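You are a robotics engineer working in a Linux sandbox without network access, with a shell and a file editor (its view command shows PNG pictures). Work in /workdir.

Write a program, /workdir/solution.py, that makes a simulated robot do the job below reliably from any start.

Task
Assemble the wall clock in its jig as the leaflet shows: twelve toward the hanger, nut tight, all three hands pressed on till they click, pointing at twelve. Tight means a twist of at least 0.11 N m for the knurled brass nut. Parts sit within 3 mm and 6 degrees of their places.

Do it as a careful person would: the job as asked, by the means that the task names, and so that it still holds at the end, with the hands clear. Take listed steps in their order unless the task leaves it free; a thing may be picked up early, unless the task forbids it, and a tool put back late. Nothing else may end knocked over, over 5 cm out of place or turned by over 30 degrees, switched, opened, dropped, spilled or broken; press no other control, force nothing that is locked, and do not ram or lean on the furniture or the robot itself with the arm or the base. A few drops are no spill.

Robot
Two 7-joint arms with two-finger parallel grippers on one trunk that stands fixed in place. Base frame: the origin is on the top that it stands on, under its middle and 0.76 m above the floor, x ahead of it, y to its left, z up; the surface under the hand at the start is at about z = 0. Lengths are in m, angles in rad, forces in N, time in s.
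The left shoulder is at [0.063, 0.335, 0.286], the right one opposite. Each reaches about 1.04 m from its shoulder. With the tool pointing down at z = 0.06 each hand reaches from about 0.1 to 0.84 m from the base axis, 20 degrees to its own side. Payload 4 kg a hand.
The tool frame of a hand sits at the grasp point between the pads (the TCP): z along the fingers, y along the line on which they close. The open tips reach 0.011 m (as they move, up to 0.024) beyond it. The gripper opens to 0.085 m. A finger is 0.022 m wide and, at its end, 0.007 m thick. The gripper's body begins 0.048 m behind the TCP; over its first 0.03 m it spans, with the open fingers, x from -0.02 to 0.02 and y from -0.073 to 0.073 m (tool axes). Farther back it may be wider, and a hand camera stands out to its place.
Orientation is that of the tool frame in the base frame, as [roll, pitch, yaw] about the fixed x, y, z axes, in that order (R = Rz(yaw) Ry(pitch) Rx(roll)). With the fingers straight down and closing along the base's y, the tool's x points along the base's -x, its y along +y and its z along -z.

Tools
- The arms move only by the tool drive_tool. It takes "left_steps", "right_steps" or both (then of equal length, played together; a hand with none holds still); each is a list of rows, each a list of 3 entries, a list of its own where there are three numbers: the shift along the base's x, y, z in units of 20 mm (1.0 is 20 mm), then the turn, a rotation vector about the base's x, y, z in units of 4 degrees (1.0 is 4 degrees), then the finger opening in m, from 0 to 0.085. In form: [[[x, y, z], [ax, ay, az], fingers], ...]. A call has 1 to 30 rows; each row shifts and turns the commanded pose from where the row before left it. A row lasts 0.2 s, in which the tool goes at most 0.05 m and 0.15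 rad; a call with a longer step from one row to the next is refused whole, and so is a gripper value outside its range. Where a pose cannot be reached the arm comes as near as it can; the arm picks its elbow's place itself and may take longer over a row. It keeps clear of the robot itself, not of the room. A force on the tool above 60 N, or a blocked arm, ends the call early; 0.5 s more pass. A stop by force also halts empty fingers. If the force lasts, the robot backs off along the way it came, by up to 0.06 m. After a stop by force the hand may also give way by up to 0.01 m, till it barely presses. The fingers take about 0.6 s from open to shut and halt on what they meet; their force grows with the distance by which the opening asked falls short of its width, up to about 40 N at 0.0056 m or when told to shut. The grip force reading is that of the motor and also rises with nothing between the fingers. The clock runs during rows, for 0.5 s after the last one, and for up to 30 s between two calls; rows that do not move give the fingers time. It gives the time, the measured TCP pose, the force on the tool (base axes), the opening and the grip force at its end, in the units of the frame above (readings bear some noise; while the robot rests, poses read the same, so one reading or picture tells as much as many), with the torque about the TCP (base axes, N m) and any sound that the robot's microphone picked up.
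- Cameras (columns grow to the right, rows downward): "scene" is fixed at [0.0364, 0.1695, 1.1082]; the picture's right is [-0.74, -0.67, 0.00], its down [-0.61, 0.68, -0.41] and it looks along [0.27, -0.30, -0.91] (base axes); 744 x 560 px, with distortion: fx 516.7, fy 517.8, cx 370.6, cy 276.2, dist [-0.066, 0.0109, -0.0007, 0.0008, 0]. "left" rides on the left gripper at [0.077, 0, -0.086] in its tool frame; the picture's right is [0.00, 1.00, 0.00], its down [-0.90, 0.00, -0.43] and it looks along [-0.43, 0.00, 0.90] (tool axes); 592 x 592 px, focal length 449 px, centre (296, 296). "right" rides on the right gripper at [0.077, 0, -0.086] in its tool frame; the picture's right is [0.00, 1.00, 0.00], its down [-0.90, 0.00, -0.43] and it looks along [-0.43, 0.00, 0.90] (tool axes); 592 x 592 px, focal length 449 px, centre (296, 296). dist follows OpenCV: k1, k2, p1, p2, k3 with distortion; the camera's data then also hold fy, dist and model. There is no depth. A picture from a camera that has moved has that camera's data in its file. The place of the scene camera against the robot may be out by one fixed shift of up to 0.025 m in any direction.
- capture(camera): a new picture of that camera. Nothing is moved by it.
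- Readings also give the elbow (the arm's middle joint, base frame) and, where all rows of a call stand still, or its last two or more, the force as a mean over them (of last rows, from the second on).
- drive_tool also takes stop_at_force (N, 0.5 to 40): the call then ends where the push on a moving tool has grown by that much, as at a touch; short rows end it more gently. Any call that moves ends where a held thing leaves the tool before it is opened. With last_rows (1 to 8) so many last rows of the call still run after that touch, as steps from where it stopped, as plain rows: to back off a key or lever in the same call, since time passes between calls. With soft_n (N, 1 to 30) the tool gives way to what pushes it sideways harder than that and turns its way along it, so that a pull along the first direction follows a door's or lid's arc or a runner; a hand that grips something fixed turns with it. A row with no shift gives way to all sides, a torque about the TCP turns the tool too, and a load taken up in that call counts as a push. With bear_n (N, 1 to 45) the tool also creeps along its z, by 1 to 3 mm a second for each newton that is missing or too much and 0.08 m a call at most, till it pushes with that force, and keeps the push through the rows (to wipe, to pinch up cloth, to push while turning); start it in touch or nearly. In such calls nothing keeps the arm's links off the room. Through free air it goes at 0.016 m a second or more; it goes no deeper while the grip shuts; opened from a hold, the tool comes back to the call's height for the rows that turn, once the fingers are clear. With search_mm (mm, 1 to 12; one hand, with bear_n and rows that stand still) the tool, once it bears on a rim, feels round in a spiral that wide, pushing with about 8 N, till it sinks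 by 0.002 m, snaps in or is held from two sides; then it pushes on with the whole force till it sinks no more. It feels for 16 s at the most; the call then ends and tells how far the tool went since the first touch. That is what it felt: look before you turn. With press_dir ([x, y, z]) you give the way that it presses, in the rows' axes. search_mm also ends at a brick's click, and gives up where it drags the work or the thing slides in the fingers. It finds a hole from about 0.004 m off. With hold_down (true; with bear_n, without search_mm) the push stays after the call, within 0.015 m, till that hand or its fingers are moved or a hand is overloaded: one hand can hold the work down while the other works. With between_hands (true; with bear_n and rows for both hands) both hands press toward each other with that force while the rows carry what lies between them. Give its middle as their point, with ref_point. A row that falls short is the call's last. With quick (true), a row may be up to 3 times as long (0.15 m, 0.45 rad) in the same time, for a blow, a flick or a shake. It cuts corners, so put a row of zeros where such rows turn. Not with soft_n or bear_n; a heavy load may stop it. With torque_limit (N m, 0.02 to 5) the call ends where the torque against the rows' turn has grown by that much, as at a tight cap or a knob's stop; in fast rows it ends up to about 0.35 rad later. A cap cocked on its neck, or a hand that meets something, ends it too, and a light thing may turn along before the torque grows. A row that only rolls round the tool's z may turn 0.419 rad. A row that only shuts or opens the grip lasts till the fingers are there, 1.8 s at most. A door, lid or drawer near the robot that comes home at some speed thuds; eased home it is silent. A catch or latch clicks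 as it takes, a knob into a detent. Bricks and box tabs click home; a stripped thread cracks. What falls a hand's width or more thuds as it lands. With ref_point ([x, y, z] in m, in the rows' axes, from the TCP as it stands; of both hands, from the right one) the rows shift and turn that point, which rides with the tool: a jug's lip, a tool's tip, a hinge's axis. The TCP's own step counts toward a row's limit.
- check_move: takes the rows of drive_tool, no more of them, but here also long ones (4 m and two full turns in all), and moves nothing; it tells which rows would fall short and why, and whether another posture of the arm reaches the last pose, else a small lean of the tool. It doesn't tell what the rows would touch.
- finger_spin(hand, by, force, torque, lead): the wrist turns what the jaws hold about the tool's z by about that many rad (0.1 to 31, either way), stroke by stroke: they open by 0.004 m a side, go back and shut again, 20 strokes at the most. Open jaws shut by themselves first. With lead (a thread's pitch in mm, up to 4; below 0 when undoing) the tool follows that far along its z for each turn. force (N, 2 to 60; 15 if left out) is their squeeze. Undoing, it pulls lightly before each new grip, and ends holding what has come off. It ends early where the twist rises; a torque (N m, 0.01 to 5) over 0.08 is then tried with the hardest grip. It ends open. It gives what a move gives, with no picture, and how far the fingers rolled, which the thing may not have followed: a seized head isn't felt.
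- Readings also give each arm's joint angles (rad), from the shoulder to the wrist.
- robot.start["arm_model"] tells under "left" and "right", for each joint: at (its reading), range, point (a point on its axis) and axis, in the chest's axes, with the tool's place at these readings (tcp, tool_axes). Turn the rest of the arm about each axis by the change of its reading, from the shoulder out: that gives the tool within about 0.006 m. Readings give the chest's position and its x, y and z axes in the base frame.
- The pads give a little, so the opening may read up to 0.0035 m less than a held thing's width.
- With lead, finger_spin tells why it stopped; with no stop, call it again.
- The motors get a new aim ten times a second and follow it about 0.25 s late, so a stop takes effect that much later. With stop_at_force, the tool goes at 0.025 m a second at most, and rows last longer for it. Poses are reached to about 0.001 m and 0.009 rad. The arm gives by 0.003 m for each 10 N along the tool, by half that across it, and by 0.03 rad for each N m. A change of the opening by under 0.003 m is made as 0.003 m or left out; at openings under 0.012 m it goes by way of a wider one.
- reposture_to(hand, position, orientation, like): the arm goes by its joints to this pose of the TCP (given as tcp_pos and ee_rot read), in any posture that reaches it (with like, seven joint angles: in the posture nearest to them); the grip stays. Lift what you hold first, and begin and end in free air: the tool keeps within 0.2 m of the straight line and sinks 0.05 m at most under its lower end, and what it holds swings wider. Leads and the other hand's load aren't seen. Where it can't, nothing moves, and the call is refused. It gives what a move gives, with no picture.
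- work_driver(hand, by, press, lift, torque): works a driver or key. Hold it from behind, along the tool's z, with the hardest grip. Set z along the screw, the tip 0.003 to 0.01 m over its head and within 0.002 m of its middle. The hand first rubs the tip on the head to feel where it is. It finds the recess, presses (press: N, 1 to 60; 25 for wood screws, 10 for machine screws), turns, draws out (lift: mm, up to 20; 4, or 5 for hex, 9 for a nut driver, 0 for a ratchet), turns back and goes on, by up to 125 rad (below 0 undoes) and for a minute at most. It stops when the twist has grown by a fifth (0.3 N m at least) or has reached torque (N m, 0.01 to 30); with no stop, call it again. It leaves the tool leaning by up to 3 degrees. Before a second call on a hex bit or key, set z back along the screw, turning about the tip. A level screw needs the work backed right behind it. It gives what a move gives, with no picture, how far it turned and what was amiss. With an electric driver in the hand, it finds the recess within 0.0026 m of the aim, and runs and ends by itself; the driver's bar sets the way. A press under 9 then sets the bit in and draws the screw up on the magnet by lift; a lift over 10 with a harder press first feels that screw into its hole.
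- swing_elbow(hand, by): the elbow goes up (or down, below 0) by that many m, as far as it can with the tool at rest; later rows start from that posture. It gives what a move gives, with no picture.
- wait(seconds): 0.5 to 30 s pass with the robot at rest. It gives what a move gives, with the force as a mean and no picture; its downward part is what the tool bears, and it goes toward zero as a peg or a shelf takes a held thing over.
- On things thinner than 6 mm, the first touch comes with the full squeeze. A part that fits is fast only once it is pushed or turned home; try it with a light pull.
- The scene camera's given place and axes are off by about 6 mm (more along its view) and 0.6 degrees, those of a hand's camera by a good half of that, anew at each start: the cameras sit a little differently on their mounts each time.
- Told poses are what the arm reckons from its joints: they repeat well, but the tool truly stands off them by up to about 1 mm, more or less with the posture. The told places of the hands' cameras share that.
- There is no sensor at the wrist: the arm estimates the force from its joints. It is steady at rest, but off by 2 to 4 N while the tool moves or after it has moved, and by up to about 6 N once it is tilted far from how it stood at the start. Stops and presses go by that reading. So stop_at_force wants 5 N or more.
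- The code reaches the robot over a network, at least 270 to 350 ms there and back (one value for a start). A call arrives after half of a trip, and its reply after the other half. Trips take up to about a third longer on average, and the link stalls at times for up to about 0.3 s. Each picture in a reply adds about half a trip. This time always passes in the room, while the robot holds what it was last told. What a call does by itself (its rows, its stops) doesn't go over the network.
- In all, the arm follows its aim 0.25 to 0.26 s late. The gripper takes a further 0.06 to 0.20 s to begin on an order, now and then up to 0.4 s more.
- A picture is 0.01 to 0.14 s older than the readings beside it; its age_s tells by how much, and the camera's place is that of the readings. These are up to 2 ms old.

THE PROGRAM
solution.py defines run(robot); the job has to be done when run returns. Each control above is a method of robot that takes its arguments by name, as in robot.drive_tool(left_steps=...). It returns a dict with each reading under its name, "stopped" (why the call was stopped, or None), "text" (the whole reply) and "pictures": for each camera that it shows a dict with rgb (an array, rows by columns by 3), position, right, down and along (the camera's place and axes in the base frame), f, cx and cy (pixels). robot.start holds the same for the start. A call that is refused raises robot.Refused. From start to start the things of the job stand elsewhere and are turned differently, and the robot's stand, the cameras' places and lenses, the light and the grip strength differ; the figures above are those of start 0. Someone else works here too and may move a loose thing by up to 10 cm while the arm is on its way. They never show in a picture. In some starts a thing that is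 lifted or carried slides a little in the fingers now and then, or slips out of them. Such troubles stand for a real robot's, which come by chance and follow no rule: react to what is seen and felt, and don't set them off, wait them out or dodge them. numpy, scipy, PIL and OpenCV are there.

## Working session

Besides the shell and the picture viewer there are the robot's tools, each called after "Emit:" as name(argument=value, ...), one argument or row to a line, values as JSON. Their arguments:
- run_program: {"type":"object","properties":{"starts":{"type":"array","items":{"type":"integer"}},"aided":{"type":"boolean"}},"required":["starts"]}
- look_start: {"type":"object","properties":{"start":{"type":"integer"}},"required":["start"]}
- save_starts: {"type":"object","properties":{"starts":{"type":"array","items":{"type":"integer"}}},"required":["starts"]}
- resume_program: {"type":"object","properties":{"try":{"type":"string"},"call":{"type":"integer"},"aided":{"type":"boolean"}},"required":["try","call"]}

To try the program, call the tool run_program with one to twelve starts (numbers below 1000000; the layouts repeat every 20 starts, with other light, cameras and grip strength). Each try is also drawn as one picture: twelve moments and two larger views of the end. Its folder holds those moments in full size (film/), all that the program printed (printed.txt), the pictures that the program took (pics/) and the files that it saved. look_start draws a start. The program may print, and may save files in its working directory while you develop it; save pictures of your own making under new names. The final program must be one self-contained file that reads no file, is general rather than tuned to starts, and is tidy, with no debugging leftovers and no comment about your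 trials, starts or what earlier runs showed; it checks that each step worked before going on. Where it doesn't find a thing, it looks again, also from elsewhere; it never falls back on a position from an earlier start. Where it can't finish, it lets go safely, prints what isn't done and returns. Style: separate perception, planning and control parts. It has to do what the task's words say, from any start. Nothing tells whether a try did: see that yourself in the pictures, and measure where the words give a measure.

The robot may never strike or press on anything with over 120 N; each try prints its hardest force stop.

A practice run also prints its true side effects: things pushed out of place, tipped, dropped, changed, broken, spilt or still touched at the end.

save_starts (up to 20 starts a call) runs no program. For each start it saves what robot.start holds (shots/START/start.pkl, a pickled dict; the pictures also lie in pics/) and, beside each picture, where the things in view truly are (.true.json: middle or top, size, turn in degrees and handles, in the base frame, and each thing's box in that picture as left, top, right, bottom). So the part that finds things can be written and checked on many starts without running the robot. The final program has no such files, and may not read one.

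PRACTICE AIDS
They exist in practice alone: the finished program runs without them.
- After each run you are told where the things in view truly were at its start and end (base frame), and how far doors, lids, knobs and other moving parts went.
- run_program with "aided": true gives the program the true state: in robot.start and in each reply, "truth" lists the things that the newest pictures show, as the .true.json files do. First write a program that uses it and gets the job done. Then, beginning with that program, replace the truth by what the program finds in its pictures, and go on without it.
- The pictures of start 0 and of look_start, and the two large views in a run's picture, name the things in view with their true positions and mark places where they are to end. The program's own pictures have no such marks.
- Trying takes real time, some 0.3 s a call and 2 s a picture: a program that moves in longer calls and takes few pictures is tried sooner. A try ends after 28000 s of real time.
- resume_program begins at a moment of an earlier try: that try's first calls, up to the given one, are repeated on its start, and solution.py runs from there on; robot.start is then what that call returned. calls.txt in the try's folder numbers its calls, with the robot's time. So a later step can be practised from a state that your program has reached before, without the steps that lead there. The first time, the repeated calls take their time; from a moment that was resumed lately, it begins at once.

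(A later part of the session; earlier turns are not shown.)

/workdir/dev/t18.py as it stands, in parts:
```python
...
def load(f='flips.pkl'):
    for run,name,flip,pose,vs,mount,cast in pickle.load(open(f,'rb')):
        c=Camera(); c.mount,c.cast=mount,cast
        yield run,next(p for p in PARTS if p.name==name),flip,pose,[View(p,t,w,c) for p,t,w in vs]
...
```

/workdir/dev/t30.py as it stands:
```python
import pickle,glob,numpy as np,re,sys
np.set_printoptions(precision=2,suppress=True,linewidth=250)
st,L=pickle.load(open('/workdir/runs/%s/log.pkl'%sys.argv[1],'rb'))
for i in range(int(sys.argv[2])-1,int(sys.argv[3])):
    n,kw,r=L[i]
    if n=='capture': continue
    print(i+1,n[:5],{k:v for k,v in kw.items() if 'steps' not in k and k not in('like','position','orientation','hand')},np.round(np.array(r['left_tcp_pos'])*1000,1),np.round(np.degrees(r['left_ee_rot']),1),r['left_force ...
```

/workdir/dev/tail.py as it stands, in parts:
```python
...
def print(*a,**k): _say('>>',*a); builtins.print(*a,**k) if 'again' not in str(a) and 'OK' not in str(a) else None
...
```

```bash
cd /workdir; for r in 800 801 802 803 804 805 806 807 808 809 810 509; do echo "== $r $(python - <<E
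import pickle
st,L=pickle.load(open('runs/039_start$r/log.pkl','rb')); print(max(r.get('left_finger_force',0) for n,kw,r in L))
E
)"; grep -h "SPIN\|follow_jig\|>> [a-z]\|skew\|set down\|!! dr" runs/039_start$r/dbg.txt | grep -v "rolled\|click\|snap" | sed 's/ c[0-9]* p[0-9]*//; s/\.0 / /g; s/SPIN //; s/TRUE \[[^]]*\] z60//' | cut -c1-100 | tr '\n' ';' ; echo; done
```

```text
== 800 37.5
[136]  dial skew 2.6   h3 t0;[389] 7.39 0.15 False 7.38/3  nut -154 dial -88 mov -90.0;[401]  dial skew 1.8   h2 t0;[460] 9.33 0.15 True 4.96/4  nut -102 dial -87 mov -89.0;[485] 0.60 0.20 True 0.16/2  nut -108 dial -87 mov -89.0;[508] 0.60 0.20 True 0.17/2  nut -111 dial -87 mov -89.0;
== 801 43.3
[139]  dial skew 2.8   h2 t0;[409] 8.69 0.15 False 8.69/4  nut 133 dial -89 mov -91.0;[419]  dial skew 1.4   h1 t0;[468] 9.87 0.15 True 3.68/3  nut -100 dial -87 mov -89.0;[496] 0.60 0.20 True 0.17/2  nut -106 dial -87 mov -89.0;[518] 0.60 0.20 True 0.04/2  nut -115 dial -88 mov -89.0;[528]  dial skew 2.4   h2 t0;[675] >> second hand: it is no longer where it was; trying again;
== 802 39.3
[148]  dial skew 6.8   h7 t0;[174]  dial skew 3   h3 t0;[430] 7.92 0.15 False 7.92/3  nut 177 dial -92 mov -91.0;[435]   !! drive_tool None ['left hand out of reach, approached as far as the arm can: row 8 (row 8:;[435] >> nut: the arm fell short; trying again;[440]   !! drive_tool None ['left hand out of reach, approached as far as the arm can: row 1 (row 1:;[441]   !! drive_tool None ['left hand out of reach, approached as far as the arm can: row 1 (row 1:;[441] >> nut: the arm fell short; trying again;[447]   !! drive_tool None ['left hand out of reach, approached as far as the arm can: row 1 (row 1:;[448]   !! drive_tool None ['left hand out of reach, approached as far as the arm can: row 1 (row 1:;[448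] >> nut: the arm fell short; trying again;[452]   !! drive_tool None ['left hand out of reach, approached as far as the arm can: row 1 (row 1:;[453]   !! drive_tool None ['left hand out of reach, approached as far as the arm can: row 1 (row 1:;[455]   !! drive_tool None ['left hand out of reach, approached as far as the arm can: row 1 (row 1:;[455] >> nut: the arm fell short; trying again;[457]   !! drive_tool None ['left hand out of reach, approached as far as the arm can: row 3 (row 3:;[458]   !! drive_tool None ['left hand out of reach, approached as far as the arm can: row 1 (row 1:;[479]  dial skew -1.9   h-2 t0;[497] -1.57 0.40 False -1.57/2  nut -93 dial -91 mov -89.0;[505]  dial skew -0.8   h-1 t0;[531]  dial skew 1.5   h2 t0;[577] 12.33 0.15 True 6.20/4  nut -100 dial -88 mov -89.0;[608] 0.60 0.20 True 0.16/2  nut -107 dial -88 mov -89.0;[631] 0.60 0.20 True 0.14/2  nut -108 dial -89 mov -90.0;[840] >> second hand: it had to be drawn into the open; trying again;
== 803 40.4
[149]  dial skew 2.3   h3 t0;[410] 6.80 0.15 False 6.81/3  nut -119 dial -90 mov -91.0;[422]  dial skew -0.4   h0 t0;[483] 10.16 0.15 True 5.57/4  nut -101 dial -89 mov -89.0;[509] 0.60 0.20 True 0.17/2  nut -107 dial -89 mov -89.0;[530] 0.60 0.20 True 0.04/2  nut -112 dial -89 mov -89.0;[541]  dial skew 0.7   h1 t0;
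== 804 42.4
[144]  dial skew 2.6   h3 t0;[398] 8.02 0.15 False 8.01/3  nut 172 dial -92 mov -91.0;[403]   !! drive_tool None ['left hand out of reach, approached as far as the arm can: row 7 (row 7:;[403] >> nut: the arm fell short; trying again;[408]   !! drive_tool None ['left hand out of reach, approached as far as the arm can: row 1 (row 1:;[409]   !! drive_tool None ['left hand out of reach, approached as far as the arm can: row 1 (row 1:;[409] >> nut: the arm fell short; trying again;[415]   !! drive_tool None ['left hand out of reach, approached as far as the arm can: row 1 (row 1:;[416]   !! drive_tool None ['left hand out of reach, approached as far as the arm can: row 1 (row 1:;[416] >> nut: the arm fell short; trying again;[420]   !! drive_tool None ['left hand out of reach, approached as far as the arm can: row 1 (row 1:;[421]   !! drive_tool None ['left hand out of reach, approached as far as the arm can: row 1 (row 1:;[422]   !! drive_tool None ['left hand out of reach, approached as far as the arm can: row 1 (row 1:;[422] >> nut: the arm fell short; trying again;[425]   !! drive_tool None ['left hand out of reach, approached as far as the arm can: row 3 (row 3:;[426]   !! drive_tool None ['left hand out of reach, approached as far as the arm can: row 1 (row 1:;[446]  dial skew -2.1   h-2 t0;[464] -1.57 0.40 False -1.57/2  nut -99 dial -92 mov -90.0;[497]  dial skew 0.6   h1 t0;[543] 11.42 0.15 True 6.00/4  nut -99 dial -89 mov -89.0;[568] 0.60 0.20 True 0.17/2  nut -107 dial -89 mov -89.0;[591] 0.60 0.20 True 0.17/2  nut -110 dial -89 mov -89.0;
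== 805 35.6
[134]  dial skew 2.5   h3 t0;[402] 8.16 0.15 False 8.17/4  nut 164 dial -89 mov -90.0;[410]  dial skew 1.2   h1 t0;[460] 12.57 0.15 True 4.10/3  nut -102 dial -88 mov -89.0;[491] 0.60 0.20 True 0.17/2  nut -108 dial -88 mov -89.0;[514] 0.60 0.20 True 0.17/2  nut -111 dial -88 mov -89.0;
== 806 42.3
[144]  dial skew 2.3   h2 t0;[206]   !! drive_tool stopped in row 20 (left hand): the held thing left the tool; the commanded pos;[206] >> nut: stopped in row 20 (left hand): the held thing left the tool; the commanded pose is now;[457] 10.17 0.15 False 10.18/4  nut 48 dial -91 mov -91.0;[469]  dial skew -1   h-1 t0;[518] 12.57 0.15 True 2.60/3  nut -100 dial -90 mov -89.0;[543] 0.60 0.20 True 0.17/2  nut -108 dial -90 mov -89.0;[566] 0.60 0.20 True 0.17/2  nut -112 dial -90 mov -89.0;
== 807 44.4
[148]  dial skew 2.5   h3 t0;[400] 6.41 0.15 False 6.41/3  nut -97 dial -89 mov -91.0;[411]  dial skew 1.2   h1 t0;[474] 12.57 0.15 True 5.93/4  nut -99 dial -88 mov -89.0;[506] 0.60 0.20 True 0.17/2  nut -105 dial -89 mov -89.0;[527] 0.60 0.20 True 0.04/2  nut -110 dial -89 mov -89.0;
== 808 27.4
[138]  dial skew 2.8   h3 t0;[377] 4.07 0.15 False 4.07/2  nut 38 dial -89 mov -90.0;[388]  dial skew 1.1   h1 t0;[462] 10.90 0.15 True 8.57/5  nut -104 dial -89 mov -89.0;[494] 0.60 0.20 True 0.26/2  nut -108 dial -90 mov -89.0;[517] 0.60 0.20 True 0.40/2  nut -110 dial -90 mov -89.0;[566]  dial skew -0   h0 t0;
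== 809 39.4
[122]   !! drive_tool stopped in row 1 (left hand): the held thing left the tool; the commanded pose;[122] >> dial: stopped in row 1 (left hand): the held thing left the tool; the commanded pose is now;[195]  dial skew 2.6   h3 t0;[450] 7.06 0.15 False 7.05/3  nut -134 dial -86 mov -90.0;[479]  dial skew 3.5   h4 t0;[497] -1.57 0.40 False -1.57/2  nut -44 dial -86 mov -90.0;[531]  dial skew 1.5   h2 t0;[576] 12.49 0.15 True 7.09/4  nut -100 dial -87 mov -89.0;[609] 0.60 0.20 True 0.28/2  nut -108 dial -87 mov -89.0;[632] 0.60 0.20 True 0.14/2  nut -110 dial -89 mov -90.0;
== 810 34.7
[136]  dial skew 2.5   h2 t0;[384] 4.91 0.15 False 4.90/3  nut -11 dial -90 mov -90.0;[392]  dial skew 0.2   h0 t0;[464] 12.57 0.15 True 7.87/5  nut -101 dial -89 mov -89.0;[488] 0.60 0.20 True 0.17/2  nut -108 dial -89 mov -89.0;[511] 0.60 0.20 True 0.17/2  nut -112 dial -90 mov -89.0;[689]   !! drive_tool stopped in row 17 (left hand): the held thing left the tool; the commanded pos;[689] >> second hand: stopped in row 17 (left hand): the held thing left the tool; the commanded pos;[743] >> second hand: it is no longer where it was; trying again;
== 509 20.5
[144]  dial skew 2.6   h3 t0;[396] 6.52 0.15 False 6.53/3  nut -103 dial -87 mov -91.0;[469] 10.34 0.15 True 6.20/4  nut -100 dial -87 mov -89.0;[501] 0.60 0.20 True 0.59/2  nut -106 dial -90 mov -91.0;[525] 0.60 0.20 True 0.59/2  nut -107 dial -90 mov -91.0;[535]  dial skew -0.5   h0 t0;[710]  dial skew 0.5   h1 t0;
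```

```bash
cd /workdir; grep -n "^\[43[05]\|^\[479" runs/039_start802/dbg.txt | cut -c1-330; python dev/t30.py 039_start802 137 166 | cut -c1-170
```

```text
27:[430 c148 p40] SPIN 7.92 0.15 False 7.92/3  nut 177.0 dial -92.0 mov -91.0
28:[435 c150 p40]   !! drive_tool None ['left hand out of reach, approached as far as the arm can: row 8 (row 8: joint 6, 7 at its end (1 is at the shoulder); short by 0.001 m and 0.105 rad)'] [0.2523, 0.131, 0.125] 0.0853 
29:[435 c150 p40] >> nut: the arm fell short; trying again
44:[479 c176 p43] shaft 255.83 129.20
45:[479 c176 p43]  dial skew -1.9  TRUE [255. 130.] z60 h-2 t0
46:[479 c176 p43]  confirm nut 2 [255.6 129.3  67.9] t[ 1. -0.] h0.9 0.45  TRUE [255. 130.] z68 h-93 t0
137 drive {'stop_at_force': 5} [255.8 131.1  95.6] [-179.7   -0.3   -0.1] [-2.2, 0.5, 0.1] 32.8 [ 0.72  0.33 -0.1   2.33  0.08  0.48 -0.88]  
138 finge {'by': np.float64(12.566370614359172), 'force': 15, 'lead': np.float64(1.0), 'torque': 0.15} [254.6 130.5  94.3] [179.9   0.6 179.5] [-0.2, 1.0, 0.5] 29.6 [ 0.0
139 drive {} [254.6 130.5  94.3] [179.9   0.6 179.5] [-0.2, 1.0, 0.4] 32.8 [ 0.07  0.53 -0.98  2.32  0.78  0.65  1.5 ]  
140 drive {} [254.4 130.8 116.1] [-180.     0.6  179.5] [0.2, 2.0, -0.7] 32.8 [-0.01  0.49 -1.07  2.29  0.69  0.72  1.59]  
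141 drive {} [254.3 130.3 230.4] [-179.9    0.7  179.4] [-1.0, 1.2, -1.8] 32.8 [-0.46  0.3  -1.51  2.08  0.35  1.06  1.93]  
142 repos {} [250.1  80.4 320.2] [179.9   0.  180. ] [-0.1, 0.7, -1.9] 32.8 [ 0.55  0.04 -0.38  1.78  0.01  1.33  2.21]  
143 drive {} [255.1 131.3 125. ] [-179.8    0.3    0. ] [-0.8, 1.8, 0.1] 32.8 [ 0.71  0.25 -0.09  2.29  0.04  0.61 -0.83]  
144 drive {'stop_at_force': 5} [255.6 131.1  95.7] [-179.9    0.3   -0.1] [-1.2, 0.7, -1.2] 32.8 [ 0.72  0.33 -0.08  2.33  0.05  0.48 -0.84]  
145 finge {'by': np.float64(7.917862486657391), 'force': 15, 'lead': np.float64(1.0), 'torque': 0.15} [255.4 130.   94.7] [-179.9    0.2   86.3] [-0.6, 0.6, -0.3] 29.6 [-
146 drive {} [255.4 130.   94.7] [-179.9    0.2   86.3] [-0.6, 0.6, -0.2] 32.8 [-0.1   0.81 -1.36  2.31  1.04  0.95  2.82]  
147 drive {} [255.5 129.2 116.7] [-179.9    0.2   86.3] [-0.9, 0.9, 0.6] 32.8 [-0.15  0.78 -1.44  2.28  0.97  1.    2.88]  
149 drive {} [254.9 129.6 125.2] [-179.9    0.2   86.4] [-0.8, 0.4, -1.0] 32.8 [-0.17  0.79 -1.49  2.27  0.95  1.05  2.88]  
150 drive {} [252.3 131.  125. ] [179.7  -0.2  40. ] [-1.2, 1.6, 0.7] 85.3 [ 0.14  1.58 -2.21  2.29  1.13  2.05  3.06]  
151 drive {} [252.4 131.  125.2] [179.7  -0.3  40.1] [-1.1, 1.5, 0.6] 85.3 [ 0.14  1.58 -2.21  2.29  1.13  2.05  3.06]  
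152 drive {} [252.1 131.  147.4] [179.6  -0.3  40.1] [0.1, 0.6, -1.1] 85.3 [ 0.14  1.53 -2.24  2.25  1.08  2.05  3.06]  
153 drive {} [252.  130.9 151.9] [179.7  -0.3  40.1] [-0.6, 1.1, 0.2] 85.3 [ 0.14  1.52 -2.25  2.25  1.07  2.05  3.06]  
154 drive {} [252.  130.9 151.9] [179.7  -0.3  40.1] [-0.5, 1.1, 0.0] 85.3 [ 0.14  1.52 -2.25  2.25  1.07  2.05  3.06]  
155 drive {} [250.4 131.2 152. ] [179.7  -0.3  39.6] [-1.0, -0.7, -0.4] 85.3 [ 0.14  1.51 -2.25  2.25  1.06  2.05  3.06]  
156 drive {} [250.4 131.2 152. ] [179.7  -0.3  39.6] [-1.0, -0.7, -0.3] 85.3 [ 0.14  1.51 -2.25  2.25  1.06  2.05  3.06]  
157 drive {} [248.7 131.2 174.1] [179.7  -0.3  39.6] [-0.5, 1.3, 0.9] 85.3 [ 0.14  1.46 -2.28  2.21  1.02  2.05  3.06]  
158 drive {} [248.8 131.3 178. ] [179.7  -0.3  39.6] [-1.2, 0.5, -0.4] 85.3 [ 0.14  1.45 -2.29  2.21  1.01  2.05  3.07]  
159 drive {} [248.8 131.3 177.9] [179.7  -0.3  39.6] [-1.2, 0.4, -0.5] 85.3 [ 0.14  1.45 -2.29  2.21  1.01  2.05  3.07]  
160 drive {} [248.8 131.3 177.9] [179.7  -0.3  39.6] [-1.1, 0.5, -0.4] 85.3 [ 0.14  1.45 -2.29  2.21  1.01  2.05  3.07]  
161 drive {} [248.8 131.3 177.9] [179.7  -0.3  39.6] [-1.1, 0.5, -0.5] 85.3 [ 0.14  1.45 -2.29  2.21  1.01  2.05  3.07]  
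162 drive {} [245.7 131.3 199.5] [179.1  -0.4  39.6] [-0.7, 0.0, 0.0] 85.3 [ 0.14  1.4  -2.31  2.18  0.96  2.05  3.06]  
163 drive {} [245.7 131.4 199.3] [179.1  -0.3  39.6] [-0.7, 0.0, 0.0] 85.3 [ 0.14  1.4  -2.31  2.18  0.96  2.05  3.06]  
164 drive {} [245.1 132.1 199.4] [179.1  -0.4  39.6] [-0.3, 0.2, 0.5] 85.3 [ 0.14  1.4  -2.32  2.18  0.96  2.04  3.06]  
165 drive {} [243.8 132.3 199.2] [179.1  -0.4  39.1] [-0.9, 0.0, 0.0] 85.3 [ 0.14  1.4  -2.32  2.18  0.96  2.04  3.06]  
166 drive {} [243.8 132.2 199.2] [179.1  -0.4  39.1] [-0.9, 0.0, -0.1] 85.3 [ 0.14  1.4  -2.32  2.18  0.96  2.04  3.06]  
```

```bash
cd /workdir; cat src/c_perception.py
```

```text
# ======================================================================================
# Perception: finding shapes in the hand camera's pictures
# ======================================================================================

OPPONENT_COLOURS = np.array([[0.33, 0.8, 0.3], [0.33, -0.8, 0.3], [0.33, 0, -0.6]], np.float32)
# Colours as (log red/green, log green/blue) against the dial's face: middle and spread.
COLOURS = {"grey": ((-0.05, -0.1), (0.12, 0.16)), "ivory": ((0, 0), (0.12, 0.25)),
           "yellow": ((0.25, 0.95), (0.16, 0.35)), "red": ((1.0, 0), (0.35, 0.25))}


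def edge_field(rgb, blur):
    """Per pixel a complex number: twice the direction across the edge, of size 1 on its crest."""
    channels = cv2.GaussianBlur(rgb @ OPPONENT_COLOURS, (0, 0), blur)
    slope = cv2.Sobel(channels, -1, 1, 0) + 1j * cv2.Sobel(channels, -1, 0, 1)
    power = (np.abs(slope) ** 2).sum(2).astype(np.float32)
    grain = 6 * np.median(power[power > 0]) + 30
    return ((slope ** 2).sum(2) / (cv2.dilate(power, np.ones((5, 5))) + grain)).astype(np.complex64)


def hue(rgb):
    return -np.diff(np.log(rgb + 6.0), axis=-1)


def sample(image, pixels):
    """The image's values at an array of (column, row) places."""
    if np.iscomplexobj(image):
        pair = sample(image[..., None].view(np.float32), pixels)
        return pair[..., 0] + 1j * pair[..., 1]
    grid = pixels.astype(np.float32).reshape(len(pixels), -1, 2)
    values = cv2.remap(image, grid, None, cv2.INTER_LINEAR, borderMode=cv2.BORDER_REPLICATE)
    return values.reshape(pixels.shape[:-1] + image.shape[2:])


class Camera:
    """What is learnt about the hand camera: its seat on the tool and its colour cast."""

    def __init__(self):
        self.mount = CAMERA_MOUNT
        self.cast = np.array([0.02, 0.06])

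    def likeness(self, rgb, colour):
        """From 0 to 1, how like a colour the pixels are; where they glare, that can't be told."""
        middle, spread = COLOURS[colour]
        likeness = np.exp(-0.5 * (((hue(rgb) - self.cast - middle) / spread) ** 2).sum(-1))
        return np.maximum(likeness, 0.4 * (rgb.max(-1) > 245))


class View:
    """A picture, with the tool's pose, the fingers' opening and the dial's pose when it was taken."""

    def __init__(self, picture, tool, opening, camera, dial=None):
        self.rgb = picture["rgb"].astype(np.float32)
        self.focal = picture["f"]
        self.centre = np.array([picture["cx"], picture["cy"]]) - 0.5
        self.tool, self.opening, self.camera, self.dial = tool, opening, camera, dial
        self.edges = edge_field(self.rgb, 0.9)

    @property
    def pose(self):
        return self.tool @ self.camera.mount

    def project(self, points):
        local = apply(inverse(self.pose), points)
        return self.centre + self.focal * local[..., :2] / np.maximum(local[..., 2:], 1.0)

    def rays(self, pixels):
        return at_height((pixels - self.centre) / self.focal, 1) @ self.pose[:3, :3].T

    def shows(self, points):
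        """Which points lie in the picture and are not behind a finger."""
        pixels = self.project(points)
        shown = ((pixels > 3) & (pixels < np.array(self.rgb.shape[1::-1]) - 4)).all(-1)
        eye = self.camera.mount[:3, 3]
        sight = apply(inverse(self.tool), points) - eye
        for x, lowest, thick in [(19, 38, 1), (11, -1, 0), (7, 1, 1), (0, -1, 1), (-11, -1, 0)]:
            share = (x - eye[0]) / np.minimum(sight[..., 0], -1e-6)
            out = np.abs(eye[1] + share * sight[..., 1]) - self.opening / 2
            depth = eye[2] + share * sight[..., 2]
            rise = finger_reach(self.opening) - depth
            back = np.where(rise > 38, 60, 15 if thick else 8)
            shown &= ~((share < 1) & (rise > lowest) & ((out > -1) & (out < back) | (depth < -47.5)))
        return shown

    def sees(self, points):
        """Which points are shown and not hidden under the dial either."""
        seen = self.shows(points)
        if self.dial is not None:
            eye, points = apply(inverse(self.dial), self.pose[:3, 3]), apply(inverse(self.dial), points)
            for z in (0, 13):
                crossings = eye[:2] + (points - eye)[:, :2] * (z - eye[2]) / np.minimum(points[:, 2:] - eye[2], -1)
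                seen &= (np.hypot(*crossings.T) > 75.5) | (points[:, 2] > -5)
        return seen

    def flatten(self, plane, half, cell):
        """The picture laid onto a square of a plane, and which of it is shown."""
        steps = np.arange(-half, half + cell / 2, cell)
        points = apply(plane, np.stack([*np.meshgrid(steps, steps), np.zeros((len(steps),) * 2)], -1))
        shrink = cell * self.focal / np.linalg.norm(plane[:3, 3] - self.pose[:3, 3])
        smooth = cv2.GaussianBlur(self.rgb, (0, 0), 0.4 * shrink) if shrink > 1.3 else self.rgb
        return sample(smooth, self.project(points)), self.shows(points)

    def trace(self, shape, pose):
        """A shape's visible edges: their points, pixels, normals in the picture and weights."""
        points, runs, clearness = shape.contour(apply(inverse(pose), self.pose[:3, 3]))
        ends = self.project(apply(pose, points + runs))
        points = apply(pose, points)
        pixels = self.project(points)
        weights = clearness * np.linalg.norm(ends - pixels, axis=1)
        shown = self.sees(points)
        normals = unit(ends - pixels)[:, ::-1] * (1, -1)
        seen_share = weights[shown].sum() / weights.sum()
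        return points[shown], pixels[shown], normals[shown], weights[shown], seen_share

    def edge_strength(self, pixels, normals, offsets):
        """How well the picture's edges agree with the given ones, at offsets along their normals."""
        field = sample(self.edges, pixels[:, None] + offsets[:, None] * normals[:, None])
        agreement = field * (normals[:, :1] - 1j * normals[:, 1:]) ** 2
        return np.maximum(agreement.real - 0.7 * np.abs(agreement.imag), 0)


@dataclass
class Sighting:
    pose: np.ndarray
    score: float


def edge_equations(shape, pose, view, window):
    """Normal equations for the step that brings a shape's edges onto the nearest ones seen."""
    points, pixels, normals, weights, _ = view.trace(shape, pose)
    if len(points) < 8:
        return np.zeros((6, 6)), np.zeros(6)
    offsets = np.arange(-np.ceil(2 * window) - 1, np.ceil(2 * window) + 2)
    strength = view.edge_strength(pixels, normals, offsets)
    before, at, after = strength[:, :-2], strength[:, 1:-1], strength[:, 2:]
    crests = offsets[1:-1] + 0.5 * (after - before) / np.maximum(2 * at - before - after, 1e-3)
    pull = ((at >= before) & (at > after)) * at * np.exp(-0.5 * (crests / window) ** 2)
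    best = np.arange(len(points)), pull.argmax(1)
    local = apply(inverse(view.pose), points)
    slopes = np.c_[normals, -(normals * local[:, :2]).sum(1) / local[:, 2]] * view.focal / local[:, 2:]
    slopes = slopes @ view.pose[:3, :3].T
    jacobian = np.c_[slopes, np.cross(points - pose[:3, 3], slopes)]
    weighted = jacobian.T * (pull[best] * weights / (6 * window ** 2))
    return weighted @ jacobian, weighted @ crests[best]


def match(shape, pose, views, slop=0.6):
    """From 0 to 1, how well the pictures bear out a shape at a pose, in its edges' worst direction."""
    found = expected = 0.0
    colours, shares = [], []
    for view in views:
        points, pixels, normals, weights, share = view.trace(shape, pose)
        if share < 0.2:
            continue
        shares.append(share)
        support = view.edge_strength(pixels, normals, np.linspace(-slop, slop, 5)).max(1)
        facing = weights[:, None] * (normals @ circle(1, 0, np.pi)[::4].T) ** 2
        found += weights.sum() * (support @ facing / (facing.sum(0) + 0.01 * weights.sum())).min()
        expected += weights.sum()
        core = apply(pose, shape.core)
        core = core[view.sees(core)]
        if len(core):
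            colours.append(view.camera.likeness(sample(view.rgb, view.project(core)), shape.colour).mean())
    if not shares:
        return 0.0
    colour = min(1.0, 0.3 + 1.6 * np.mean(colours)) if colours else 1.0
    return found / expected * colour * min(1.0, max(shares) / 0.5)


def fit(shape, guess, views, play, reach=3.0):
    """Fit a shape to the pictures, from a guess that is within about reach.

    play: the guess's standard errors in (x, y, z, tilt, heading), as mm and degrees.
    """
    stiffness = np.diag(1 / np.r_[play[:3], np.array(play)[[3, 3, 4]] * DEGREE] ** 2)
    pose = guess
    scales = [v.focal / np.linalg.norm(guess[:3, 3] - v.pose[:3, 3]) for v in views]
    for share in [1, 1, 0.7, 0.5, 0.35, 0.25, 0.15, 0.1, 0, 0]:
        matrix, vector = stiffness, stiffness @ step_between(pose, guess)
        for view, scale in zip(views, scales):
            more = edge_equations(shape, pose, view, max(1.0, 0.7 * reach * share * scale))
            matrix, vector = matrix + more[0], vector + more[1]
        pose = nudged(pose, np.linalg.solve(matrix, vector))
    return Sighting(pose, match(shape, pose, views))


def scan(shape, view, centre, radius, attitudes, cell=0.8, count=4):
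    """Slide a shape in each attitude over a picture, round a point; gives the likeliest poses."""
    extent = np.linalg.norm(shape.edges[:, :3], axis=1).max() + 6
    margin = int(np.ceil(extent / cell))
    half = (int(radius / cell) + margin) * cell
    rgb, shown = view.flatten(shift(*centre), half, cell)
    edges = cv2.GaussianBlur(edge_field(rgb, 0.8)[..., None].view(np.float32), (0, 0), 1.0)
    field = np.dstack([edges, view.camera.likeness(rgb, shape.colour)]).astype(np.float32) * shown[..., None]
    eye = view.pose[:3, 3] - centre

    def cells(points):
        return (eye[:2] + (points - eye)[:, :2] * eye[2] / (eye[2] - points[:, 2:])) / cell

    hits = []
    for attitude in attitudes:
        points, runs, clearness = shape.contour(apply(inverse(attitude), eye))
        places = cells(apply(attitude, points))
        runs = (cells(apply(attitude, points + runs)) - places) @ (1j, 1)
        strokes = clearness * runs ** 2 / (np.abs(runs) + 1e-9)
        strokes = np.conj(strokes) / np.abs(strokes).sum()
        core = cells(apply(attitude, shape.core))
        spots = np.rint(np.r_[places, core]).astype(int)
        corner = spots.min(0)
        template = np.zeros((*(spots.max(0) - corner + 1)[::-1], 3), np.float32)
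        values = np.r_[np.c_[strokes.real, strokes.imag, np.zeros(len(strokes))],
                       np.tile([0, 0, 0.3 / len(core)], (len(core), 1))]
        np.add.at(template, tuple((spots - corner).T[::-1]), values)
        first = np.maximum(corner + margin, 0)
        last = first + 2 * int(radius / cell) + template.shape[1::-1]
        scores = cv2.matchTemplate(field[first[1]:last[1], first[0]:last[0]], template, cv2.TM_CCORR)
        for _ in range(2):
            _, score, _, spot = cv2.minMaxLoc(scores)
            place = (first + spot - corner) * cell - half
            hits.append((score, shift(*(centre + np.r_[place, 0])) @ attitude))
            cv2.circle(scores, spot, int(6 / cell), -1, -1)
    hits.sort(key=lambda hit: -hit[0])
    return [pose for _, pose in hits[:count]]


def headings(count):
    return [turn(z=2 * np.pi * k / count) for k in range(count)]


def attitudes(part, thorough):
    """The ways in which a part may lie, in groups that are searched for one by one."""
    def leaning(angles, ways):
        return [way @ turn(y=angle * DEGREE) for angle in angles for way in ways]

    if part.kind == "dial":
        return [[np.eye(4)], leaning((12, 24, 36), headings(12))]
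    if part.kind == "ring":
        return [[np.eye(4)], leaning((25, 50), headings(8)), leaning([90], headings(24)[:12])]
    rolls = (0, 90, -90, 180, 45, -45) if thorough else (0, 90, -90)
    pitches = (3, -28, 28) if thorough else (3,)
    return [[lean @ turn(x=roll * DEGREE) for lean in leaning(pitches, headings(48))] for roll in rolls]


def best_of(sightings):
    return max(sightings, key=lambda sighting: sighting.score, default=Sighting(np.eye(4), 0.0))


def turned_to_match(shape, pose, views):
    """The pose turned about its own axis to where the shape matches best."""
    return max((pose @ way for way in headings(180)), key=lambda p: match(shape, p, views, 1.5))


def polish(shape, sighting, views, size):
    """Fit again from all round a sighting, as long as that finds a better match."""
    steps = np.diag([size, size, size, 8 * DEGREE, 8 * DEGREE, 4 * DEGREE])
    for _ in range(4):
        rival = best_of([fit(shape, nudged(sighting.pose, step), views, (5, 5, 5, 15, 10), size)
                         for step in (*steps, *-steps)])
        if rival.score < sighting.score + 0.02:
            break
        sighting = rival
    return sighting


def right_way_up(part, pose, views):
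    """Fit a hand both ways up, as its outline is much the same; the countersink tells which is true."""
    fits = [best_of([fit(part.shape, guess @ turn(y=pitch * DEGREE), views, (3, 3, 3, 8, 5), 2) for pitch in (-6, 0, 6)])
            for guess in (pose, part.turned_over(pose))]
    overturned, upright = sorted(fits, key=lambda sighting: sighting.pose[2, 2])
    return overturned if match(part.shape.underside, overturned.pose, views) > 0.18 else upright


def recognise(part, views, centre, radius, thorough):
    """Search round a point for a part lying in any way; more views than one give its depth."""
    cell = 1.5 if part.kind == "dial" else 0.8
    sightings = []
    for view, group in itertools.product(views, attitudes(part, thorough)):
        for pose in scan(part.shape, view, centre, radius, group, cell, 2):
            if len(views) > 1:
                ray = pose[:3, 3] - view.pose[:3, 3]
                deeper = [shift(*(ray * z / ray[2])) @ pose for z in np.arange(-24, 25, 1.5) * cell]
                pose = max(deeper, key=lambda p: match(part.shape, p, views, 3.0))
            sightings.append(fit(part.shape, pose, views, (5, 5, 5, 15, 10), 3 * cell))
    best = polish(part.shape, best_of(sightings), views, 3 * cell) if thorough else best_of(sightings)
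    if part.kind == "ring" and best.pose[2, 2] < 0:
        best.pose = part.turned_over(best.pose)
    if part.kind == "hand" and thorough and abs(best.pose[2, 2]) > 0.6:
        best = right_way_up(part, best.pose, views)
    return best_of([best, fit(part.shape, best.pose, views, (5, 5, 5, 15, 10), 1.5)])


def locate_movement(view, centre):
    shape = movement_shape(body=True)
    guesses = scan(shape, view, centre, 150, headings(48), 1.0, 6)
    return best_of([fit(shape, guess, [view], (5, 5, 3, 0.1, 10)) for guess in guesses])


def follow_marks(views, face, levels):
    """Where the same marks of the dial's face lie in each picture, and which of them were found."""
    half, cell = 80, 0.4
    flats = []
    for view in views:
        rgb, shown = view.flatten(face, half, cell)
        grey = rgb.mean(2)
        even = cv2.GaussianBlur(grey, (0, 0), 1.0) / (cv2.GaussianBlur(grey, (0, 0), 14) + 10)
        flats.append((np.clip(150 * even, 0, 255).astype(np.uint8), cv2.erode(np.uint8(shown), np.ones((21, 21)))))
    radius = np.hypot(*(np.indices(flats[0][0].shape) * cell - half))
    mask = np.uint8((radius > 12) & (radius < 60)) * flats[0][1]
    marks = cv2.goodFeaturesToTrack(flats[0][0], 80, 0.05, 12, mask=mask, blockSize=9)
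    if marks is None:
        return None, np.zeros((len(views), 0), bool)
    pixels, found = [], []
    for view, (flat, shown) in zip(views, flats):
        places, status, error = cv2.calcOpticalFlowPyrLK(flats[0][0], flat, marks, None, maxLevel=levels)
        pixels.append(view.project(apply(face, at_height(places[:, 0] * cell - half, 0))))
        found.append((status[:, 0] > 0) & (error[:, 0] < 12) & (sample(shown, places[:, 0]) > 0))
    return pixels, np.array(found)


def calibrate(camera, views, face):
    """Correct the camera's seat till all views agree on a level face, whose height is found too.

    Returns that face and the disagreement that is left, in mm.
    """
    def seat(x):
        return nudged(CAMERA_MOUNT, np.r_[x[:2], 0, x[3:] / 200])

    def disagreement(x):
        camera.mount = seat(x)
        rays = np.array([view.rays(p) for view, p in zip(views, pixels)])
        eyes = np.array([view.pose[:3, 3] for view in views])[:, None]
        places = (eyes + rays * (x[2] - eyes[..., 2:]) / rays[..., 2:])[..., :2]
        middle = (places * found[..., None]).sum(0) / np.maximum(found.sum(0), 1)[:, None]
        return (places - middle)[found].ravel()

    x = np.array([0, 0, face[2, 3], 0, 0, 0], float)
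    for levels in (4, 2, 1):
        camera.mount = seat(x)
        pixels, found = follow_marks(views, face, levels)
        if found.sum(1).min() < 8:
            return face, np.inf
        x = least_squares(disagreement, x, loss="soft_l1", f_scale=0.2).x
        face = shift(*face[:2, 3], x[2])
    return face, np.median(np.abs(disagreement(x)))


def printed_dial(view, pose):
    """The dial's shape together with the edges of its print, as a view shows them."""
    half, cell = 68, 0.4
    rgb, shown = view.flatten(pose @ shift(z=5), half, cell)
    field = edge_field(rgb, 1.2)
    crests = cv2.Canny(np.uint8(cv2.GaussianBlur(rgb, (0, 0), 1.2)), 40, 90, L2gradient=True) > 0
    rows, columns = np.nonzero(crests & shown & (np.abs(field) > 0.7))
    places, across = np.c_[columns, rows] * cell - half, np.angle(field[rows, columns]) / 2
    keep = (np.hypot(*places.T) > 14) & (np.hypot(*places.T) < 66)
    shape = dial_shape()
    for place, angle in list(zip(places[keep], across[keep]))[::max(1, keep.sum() // 700)]:
        run = 0.7 * np.array([-np.sin(angle), np.cos(angle)])
        shape.edge(np.array([place - run, place + run]), 5)
    return shape


def colour_cast(view, dial):
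    """The hue that the dial's ivory face takes in this camera."""
    return np.median(hue(sample(view.rgb, view.project(apply(dial, DIAL.shape.core)))), axis=0)
```

```bash
cd /workdir; grep -v "SPIN\|shaft 2\|finger_spin\|home" runs/039_start802/dbg.txt | sed -n '/OK minute/,$p' | cut -c1-190; grep -v "SPIN\|shaft [23]\|finger_spin\|home" runs/039_start810/dbg.txt | sed -n '/OK minute/,$p' | cut -c1-190
```

```text
(no output)
```

```bash
cd /workdir; for r in 802 810 809 806; do echo == $r; grep -v "SPIN\|\] shaft [23]\|finger_spin\|home\|out of reach\|skew\|heard" runs/039_start$r/dbg.txt | awk -v r=$r '{t=substr($1,2)+0} (r==802&&t>760)||(r==810&&t>670)||(r==809&&t>100&&t<200)||(r==806&&t>190&&t<270)' | cut -c1-190; done
```

```text
== 802
[770 c290 p71]  confirm minute hand 2 [255.6 128.9  83.5] t[ 6. -0.] h-4.9 0.59  TRUE [255.1 129.4] z78 h-5 t6
[774 c293 p72]  confirm minute hand 3 [255.6 128.8  83.5] t[ 6. -1.] h-4.8 0.57  TRUE [255.1 129.4] z78 h-5 t6
[792 c303 p74]  confirm minute hand 2 [255.6 128.7  83.5] t[6. 0.] h0.4 0.54  TRUE [255.  129.5] z77 h1 t6
[804 c308 p74]   feel 24 short 14.1 F [-0.5, 1.6, 1.7]
[816 c314 p76]  confirm minute hand 2 [256.2 129.2  81.6] t[ 0. -0.] h0.2 0.52  TRUE [256. 130.] z82 h0 t0
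[820 c316 p77]  drag (array([ 193.9, -129.3,   85.5]), 90, array([24.,  0.,  0.]))
[829 c318 p77]   feel 5 short 4.0 F [0.4, 0.9, 0.3]
[840 c321 p77] >> second hand: it had to be drawn into the open; trying again
[871 c334 p82]  inspect second hand [ 194.2 -132.3   53.9] t[ 0. -4.] h-0.5 0.49  TRUE [ 193.5 -131.5] z54 h-1 t0
[871 c334 p82]  grasp second hand (array([ 194.2, -132.5,   79.2]), array([-0.5,  0. , -0. ]), 'cost 0.7 open 28 spare 1.6', array([0., 0., 3.]), np.False_)
[890 c336 p83]  confirm second hand 4 [ 194.3 -132.5   54.3] t[ 1. -4.] h-0.5 0.55  TRUE [ 193.5 -131.5] z54 h-1 t0
[922 c352 p87]  confirm second hand 2 [255.2 128.5  88.5] t[4. 3.] h-0.3 0.48  TRUE [255.5 129. ] z84 h0 t6
[930 c356 p87]   feel 5 short 1.0 F [-1.2, 1.8, 1.8]
[933 c357 p87]   feel 24 short 14.1 F [-0.3, -0.1, 3.4]
[945 c363 p89]  confirm second hand 2 [256.2 129.7  87.7] t[0. 2.] h0.2 0.55  TRUE [255.5 131. ] z88 h0 t0
[949 c365 p89] >> The clock is assembled.
[949 c365 p89] end cpu 101
== 810
[689 c254 p68]   !! drive_tool stopped in row 17 (left hand): the held thing left the tool; the commanded pose is now the measured one [] [0.2825, -0.041, 0.0935] 0.0 
[689 c254 p68] >> second hand: stopped in row 17 (left hand): the held thing left the tool; the commanded pose is now the measured one; trying again
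[722 c267 p73]  inspect second hand [280.3 -56.9  39.7] t[-0. -4.] h-3.0 0.49  TRUE [281.5 -56.5] z40 h-3 t0
[722 c267 p73]  grasp second hand (array([283.8, -57.3,  65. ]), array([-3.,  0., -0.]), 'cost 1.7 open 28 spare 1.6', array([0., 0., 3.]), np.False_)
[743 c269 p74]  confirm second hand 4 [280.3 -56.9  39.8] t[ 0. -4.] h-3.0 0.39  TRUE [281.5 -56.5] z40 h-3 t0
[743 c269 p74] >> second hand: it is no longer where it was; trying again
[776 c282 p79]  inspect second hand [280.4 -56.5  39.9] t[-0. -6.] h-3.0 0.48  TRUE [281.5 -56.5] z40 h-3 t0
[776 c282 p79]  grasp second hand (array([283.9, -57. ,  65.1]), array([-3.,  0., -0.]), 'cost 1.9 open 28 spare 1.6', array([0., 0., 3.]), np.False_)
[794 c284 p80]  confirm second hand 4 [280.4 -56.6  39.3] t[-0. -5.] h-3.0 0.39  TRUE [281.5 -56.5] z40 h-3 t0
[801 c289 p81]  held second hand [-0.9  0.  -0.1] [ 0.1 -1.   0.6]  TRUE [281.6 -56. ] z43 h-4 t2
[807 c291 p82]  held second hand [ 1.  -0.1  0.2] [-0.3  3.6 -0.1]  TRUE [303.5  79. ] z99 h0 t1
[822 c299 p84]  confirm second hand 2 [303.2  80.   88.3] t[5. 2.] h-1.9 0.48  TRUE [304.5  81. ] z84 h-2 t6
[834 c304 p84]   feel 24 short 13.9 F [1.2, 0.8, 2.0]
[849 c312 p86]  confirm second hand 2 [304.1  79.5  87.1] t[0. 1.] h-1.5 0.52  TRUE [304.5  79.5] z88 h-1 t0
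[854 c314 p86] >> The clock is assembled.
[854 c314 p86] end cpu 121
== 809
[103 c55 p18]  confirm gasket 2 [256.7 131.   56.7] t[-0. -0.] h0.3 0.46  TRUE [256. 130.] z57 h0 t0
[120 c65 p21]  held dial [ 0.7 -0.9  6.9] [-1.1 -0.4  1.2]  TRUE [256. 329.] z50 h35 t0
[122 c66 p21]   !! drive_tool stopped in row 1 (left hand): the held thing left the tool; the commanded pose is now the measured one [] [0.2961, 0.2714, 0.0951] 0.0 
[122 c66 p21] >> dial: stopped in row 1 (left hand): the held thing left the tool; the commanded pose is now the measured one; trying again
[153 c80 p26]  inspect dial [256.8 330.2  49.4] t[-0. -0.] h34.8 0.72  TRUE [256. 329.] z50 h35 t0
[163 c82 p27]  confirm dial 4 [256.8 330.3  50.2] t[-0.  0.] h34.7 0.72  TRUE [256. 329.] z50 h35 t0
[171 c87 p28]  held dial [0.9 0.3 0.8] [ 0.7  0.1 -0.5]  TRUE [255. 329.] z60 h35 t0
[195 c96 p31]  confirm dial 2 [255.9 130.3  60. ] t[-0.  0.] h2.6 0.74  TRUE [255. 130.] z60 h3 t0
== 806
[206 c105 p33]   !! drive_tool stopped in row 20 (left hand): the held thing left the tool; the commanded pose is now the measured one [] [0.2751, 0.01, 0.0948] 0.0 
[206 c105 p33] >> nut: stopped in row 20 (left hand): the held thing left the tool; the commanded pose is now the measured one; trying again
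[237 c119 p38]  inspect nut [272.3  -1.3  39.5] t[-0.  0.] h-0.0 0.53  TRUE [274.  -1.] z40 h-2 t0
[244 c121 p39]  confirm nut 4 [272.3  -1.1  40.5] t[ 1. -0.] h0.0 0.53  TRUE [274.  -1.] z40 h-2 t0
[260 c129 p41]   feel 5 short 5.2 F [0.4, 0.6, 1.5]
```

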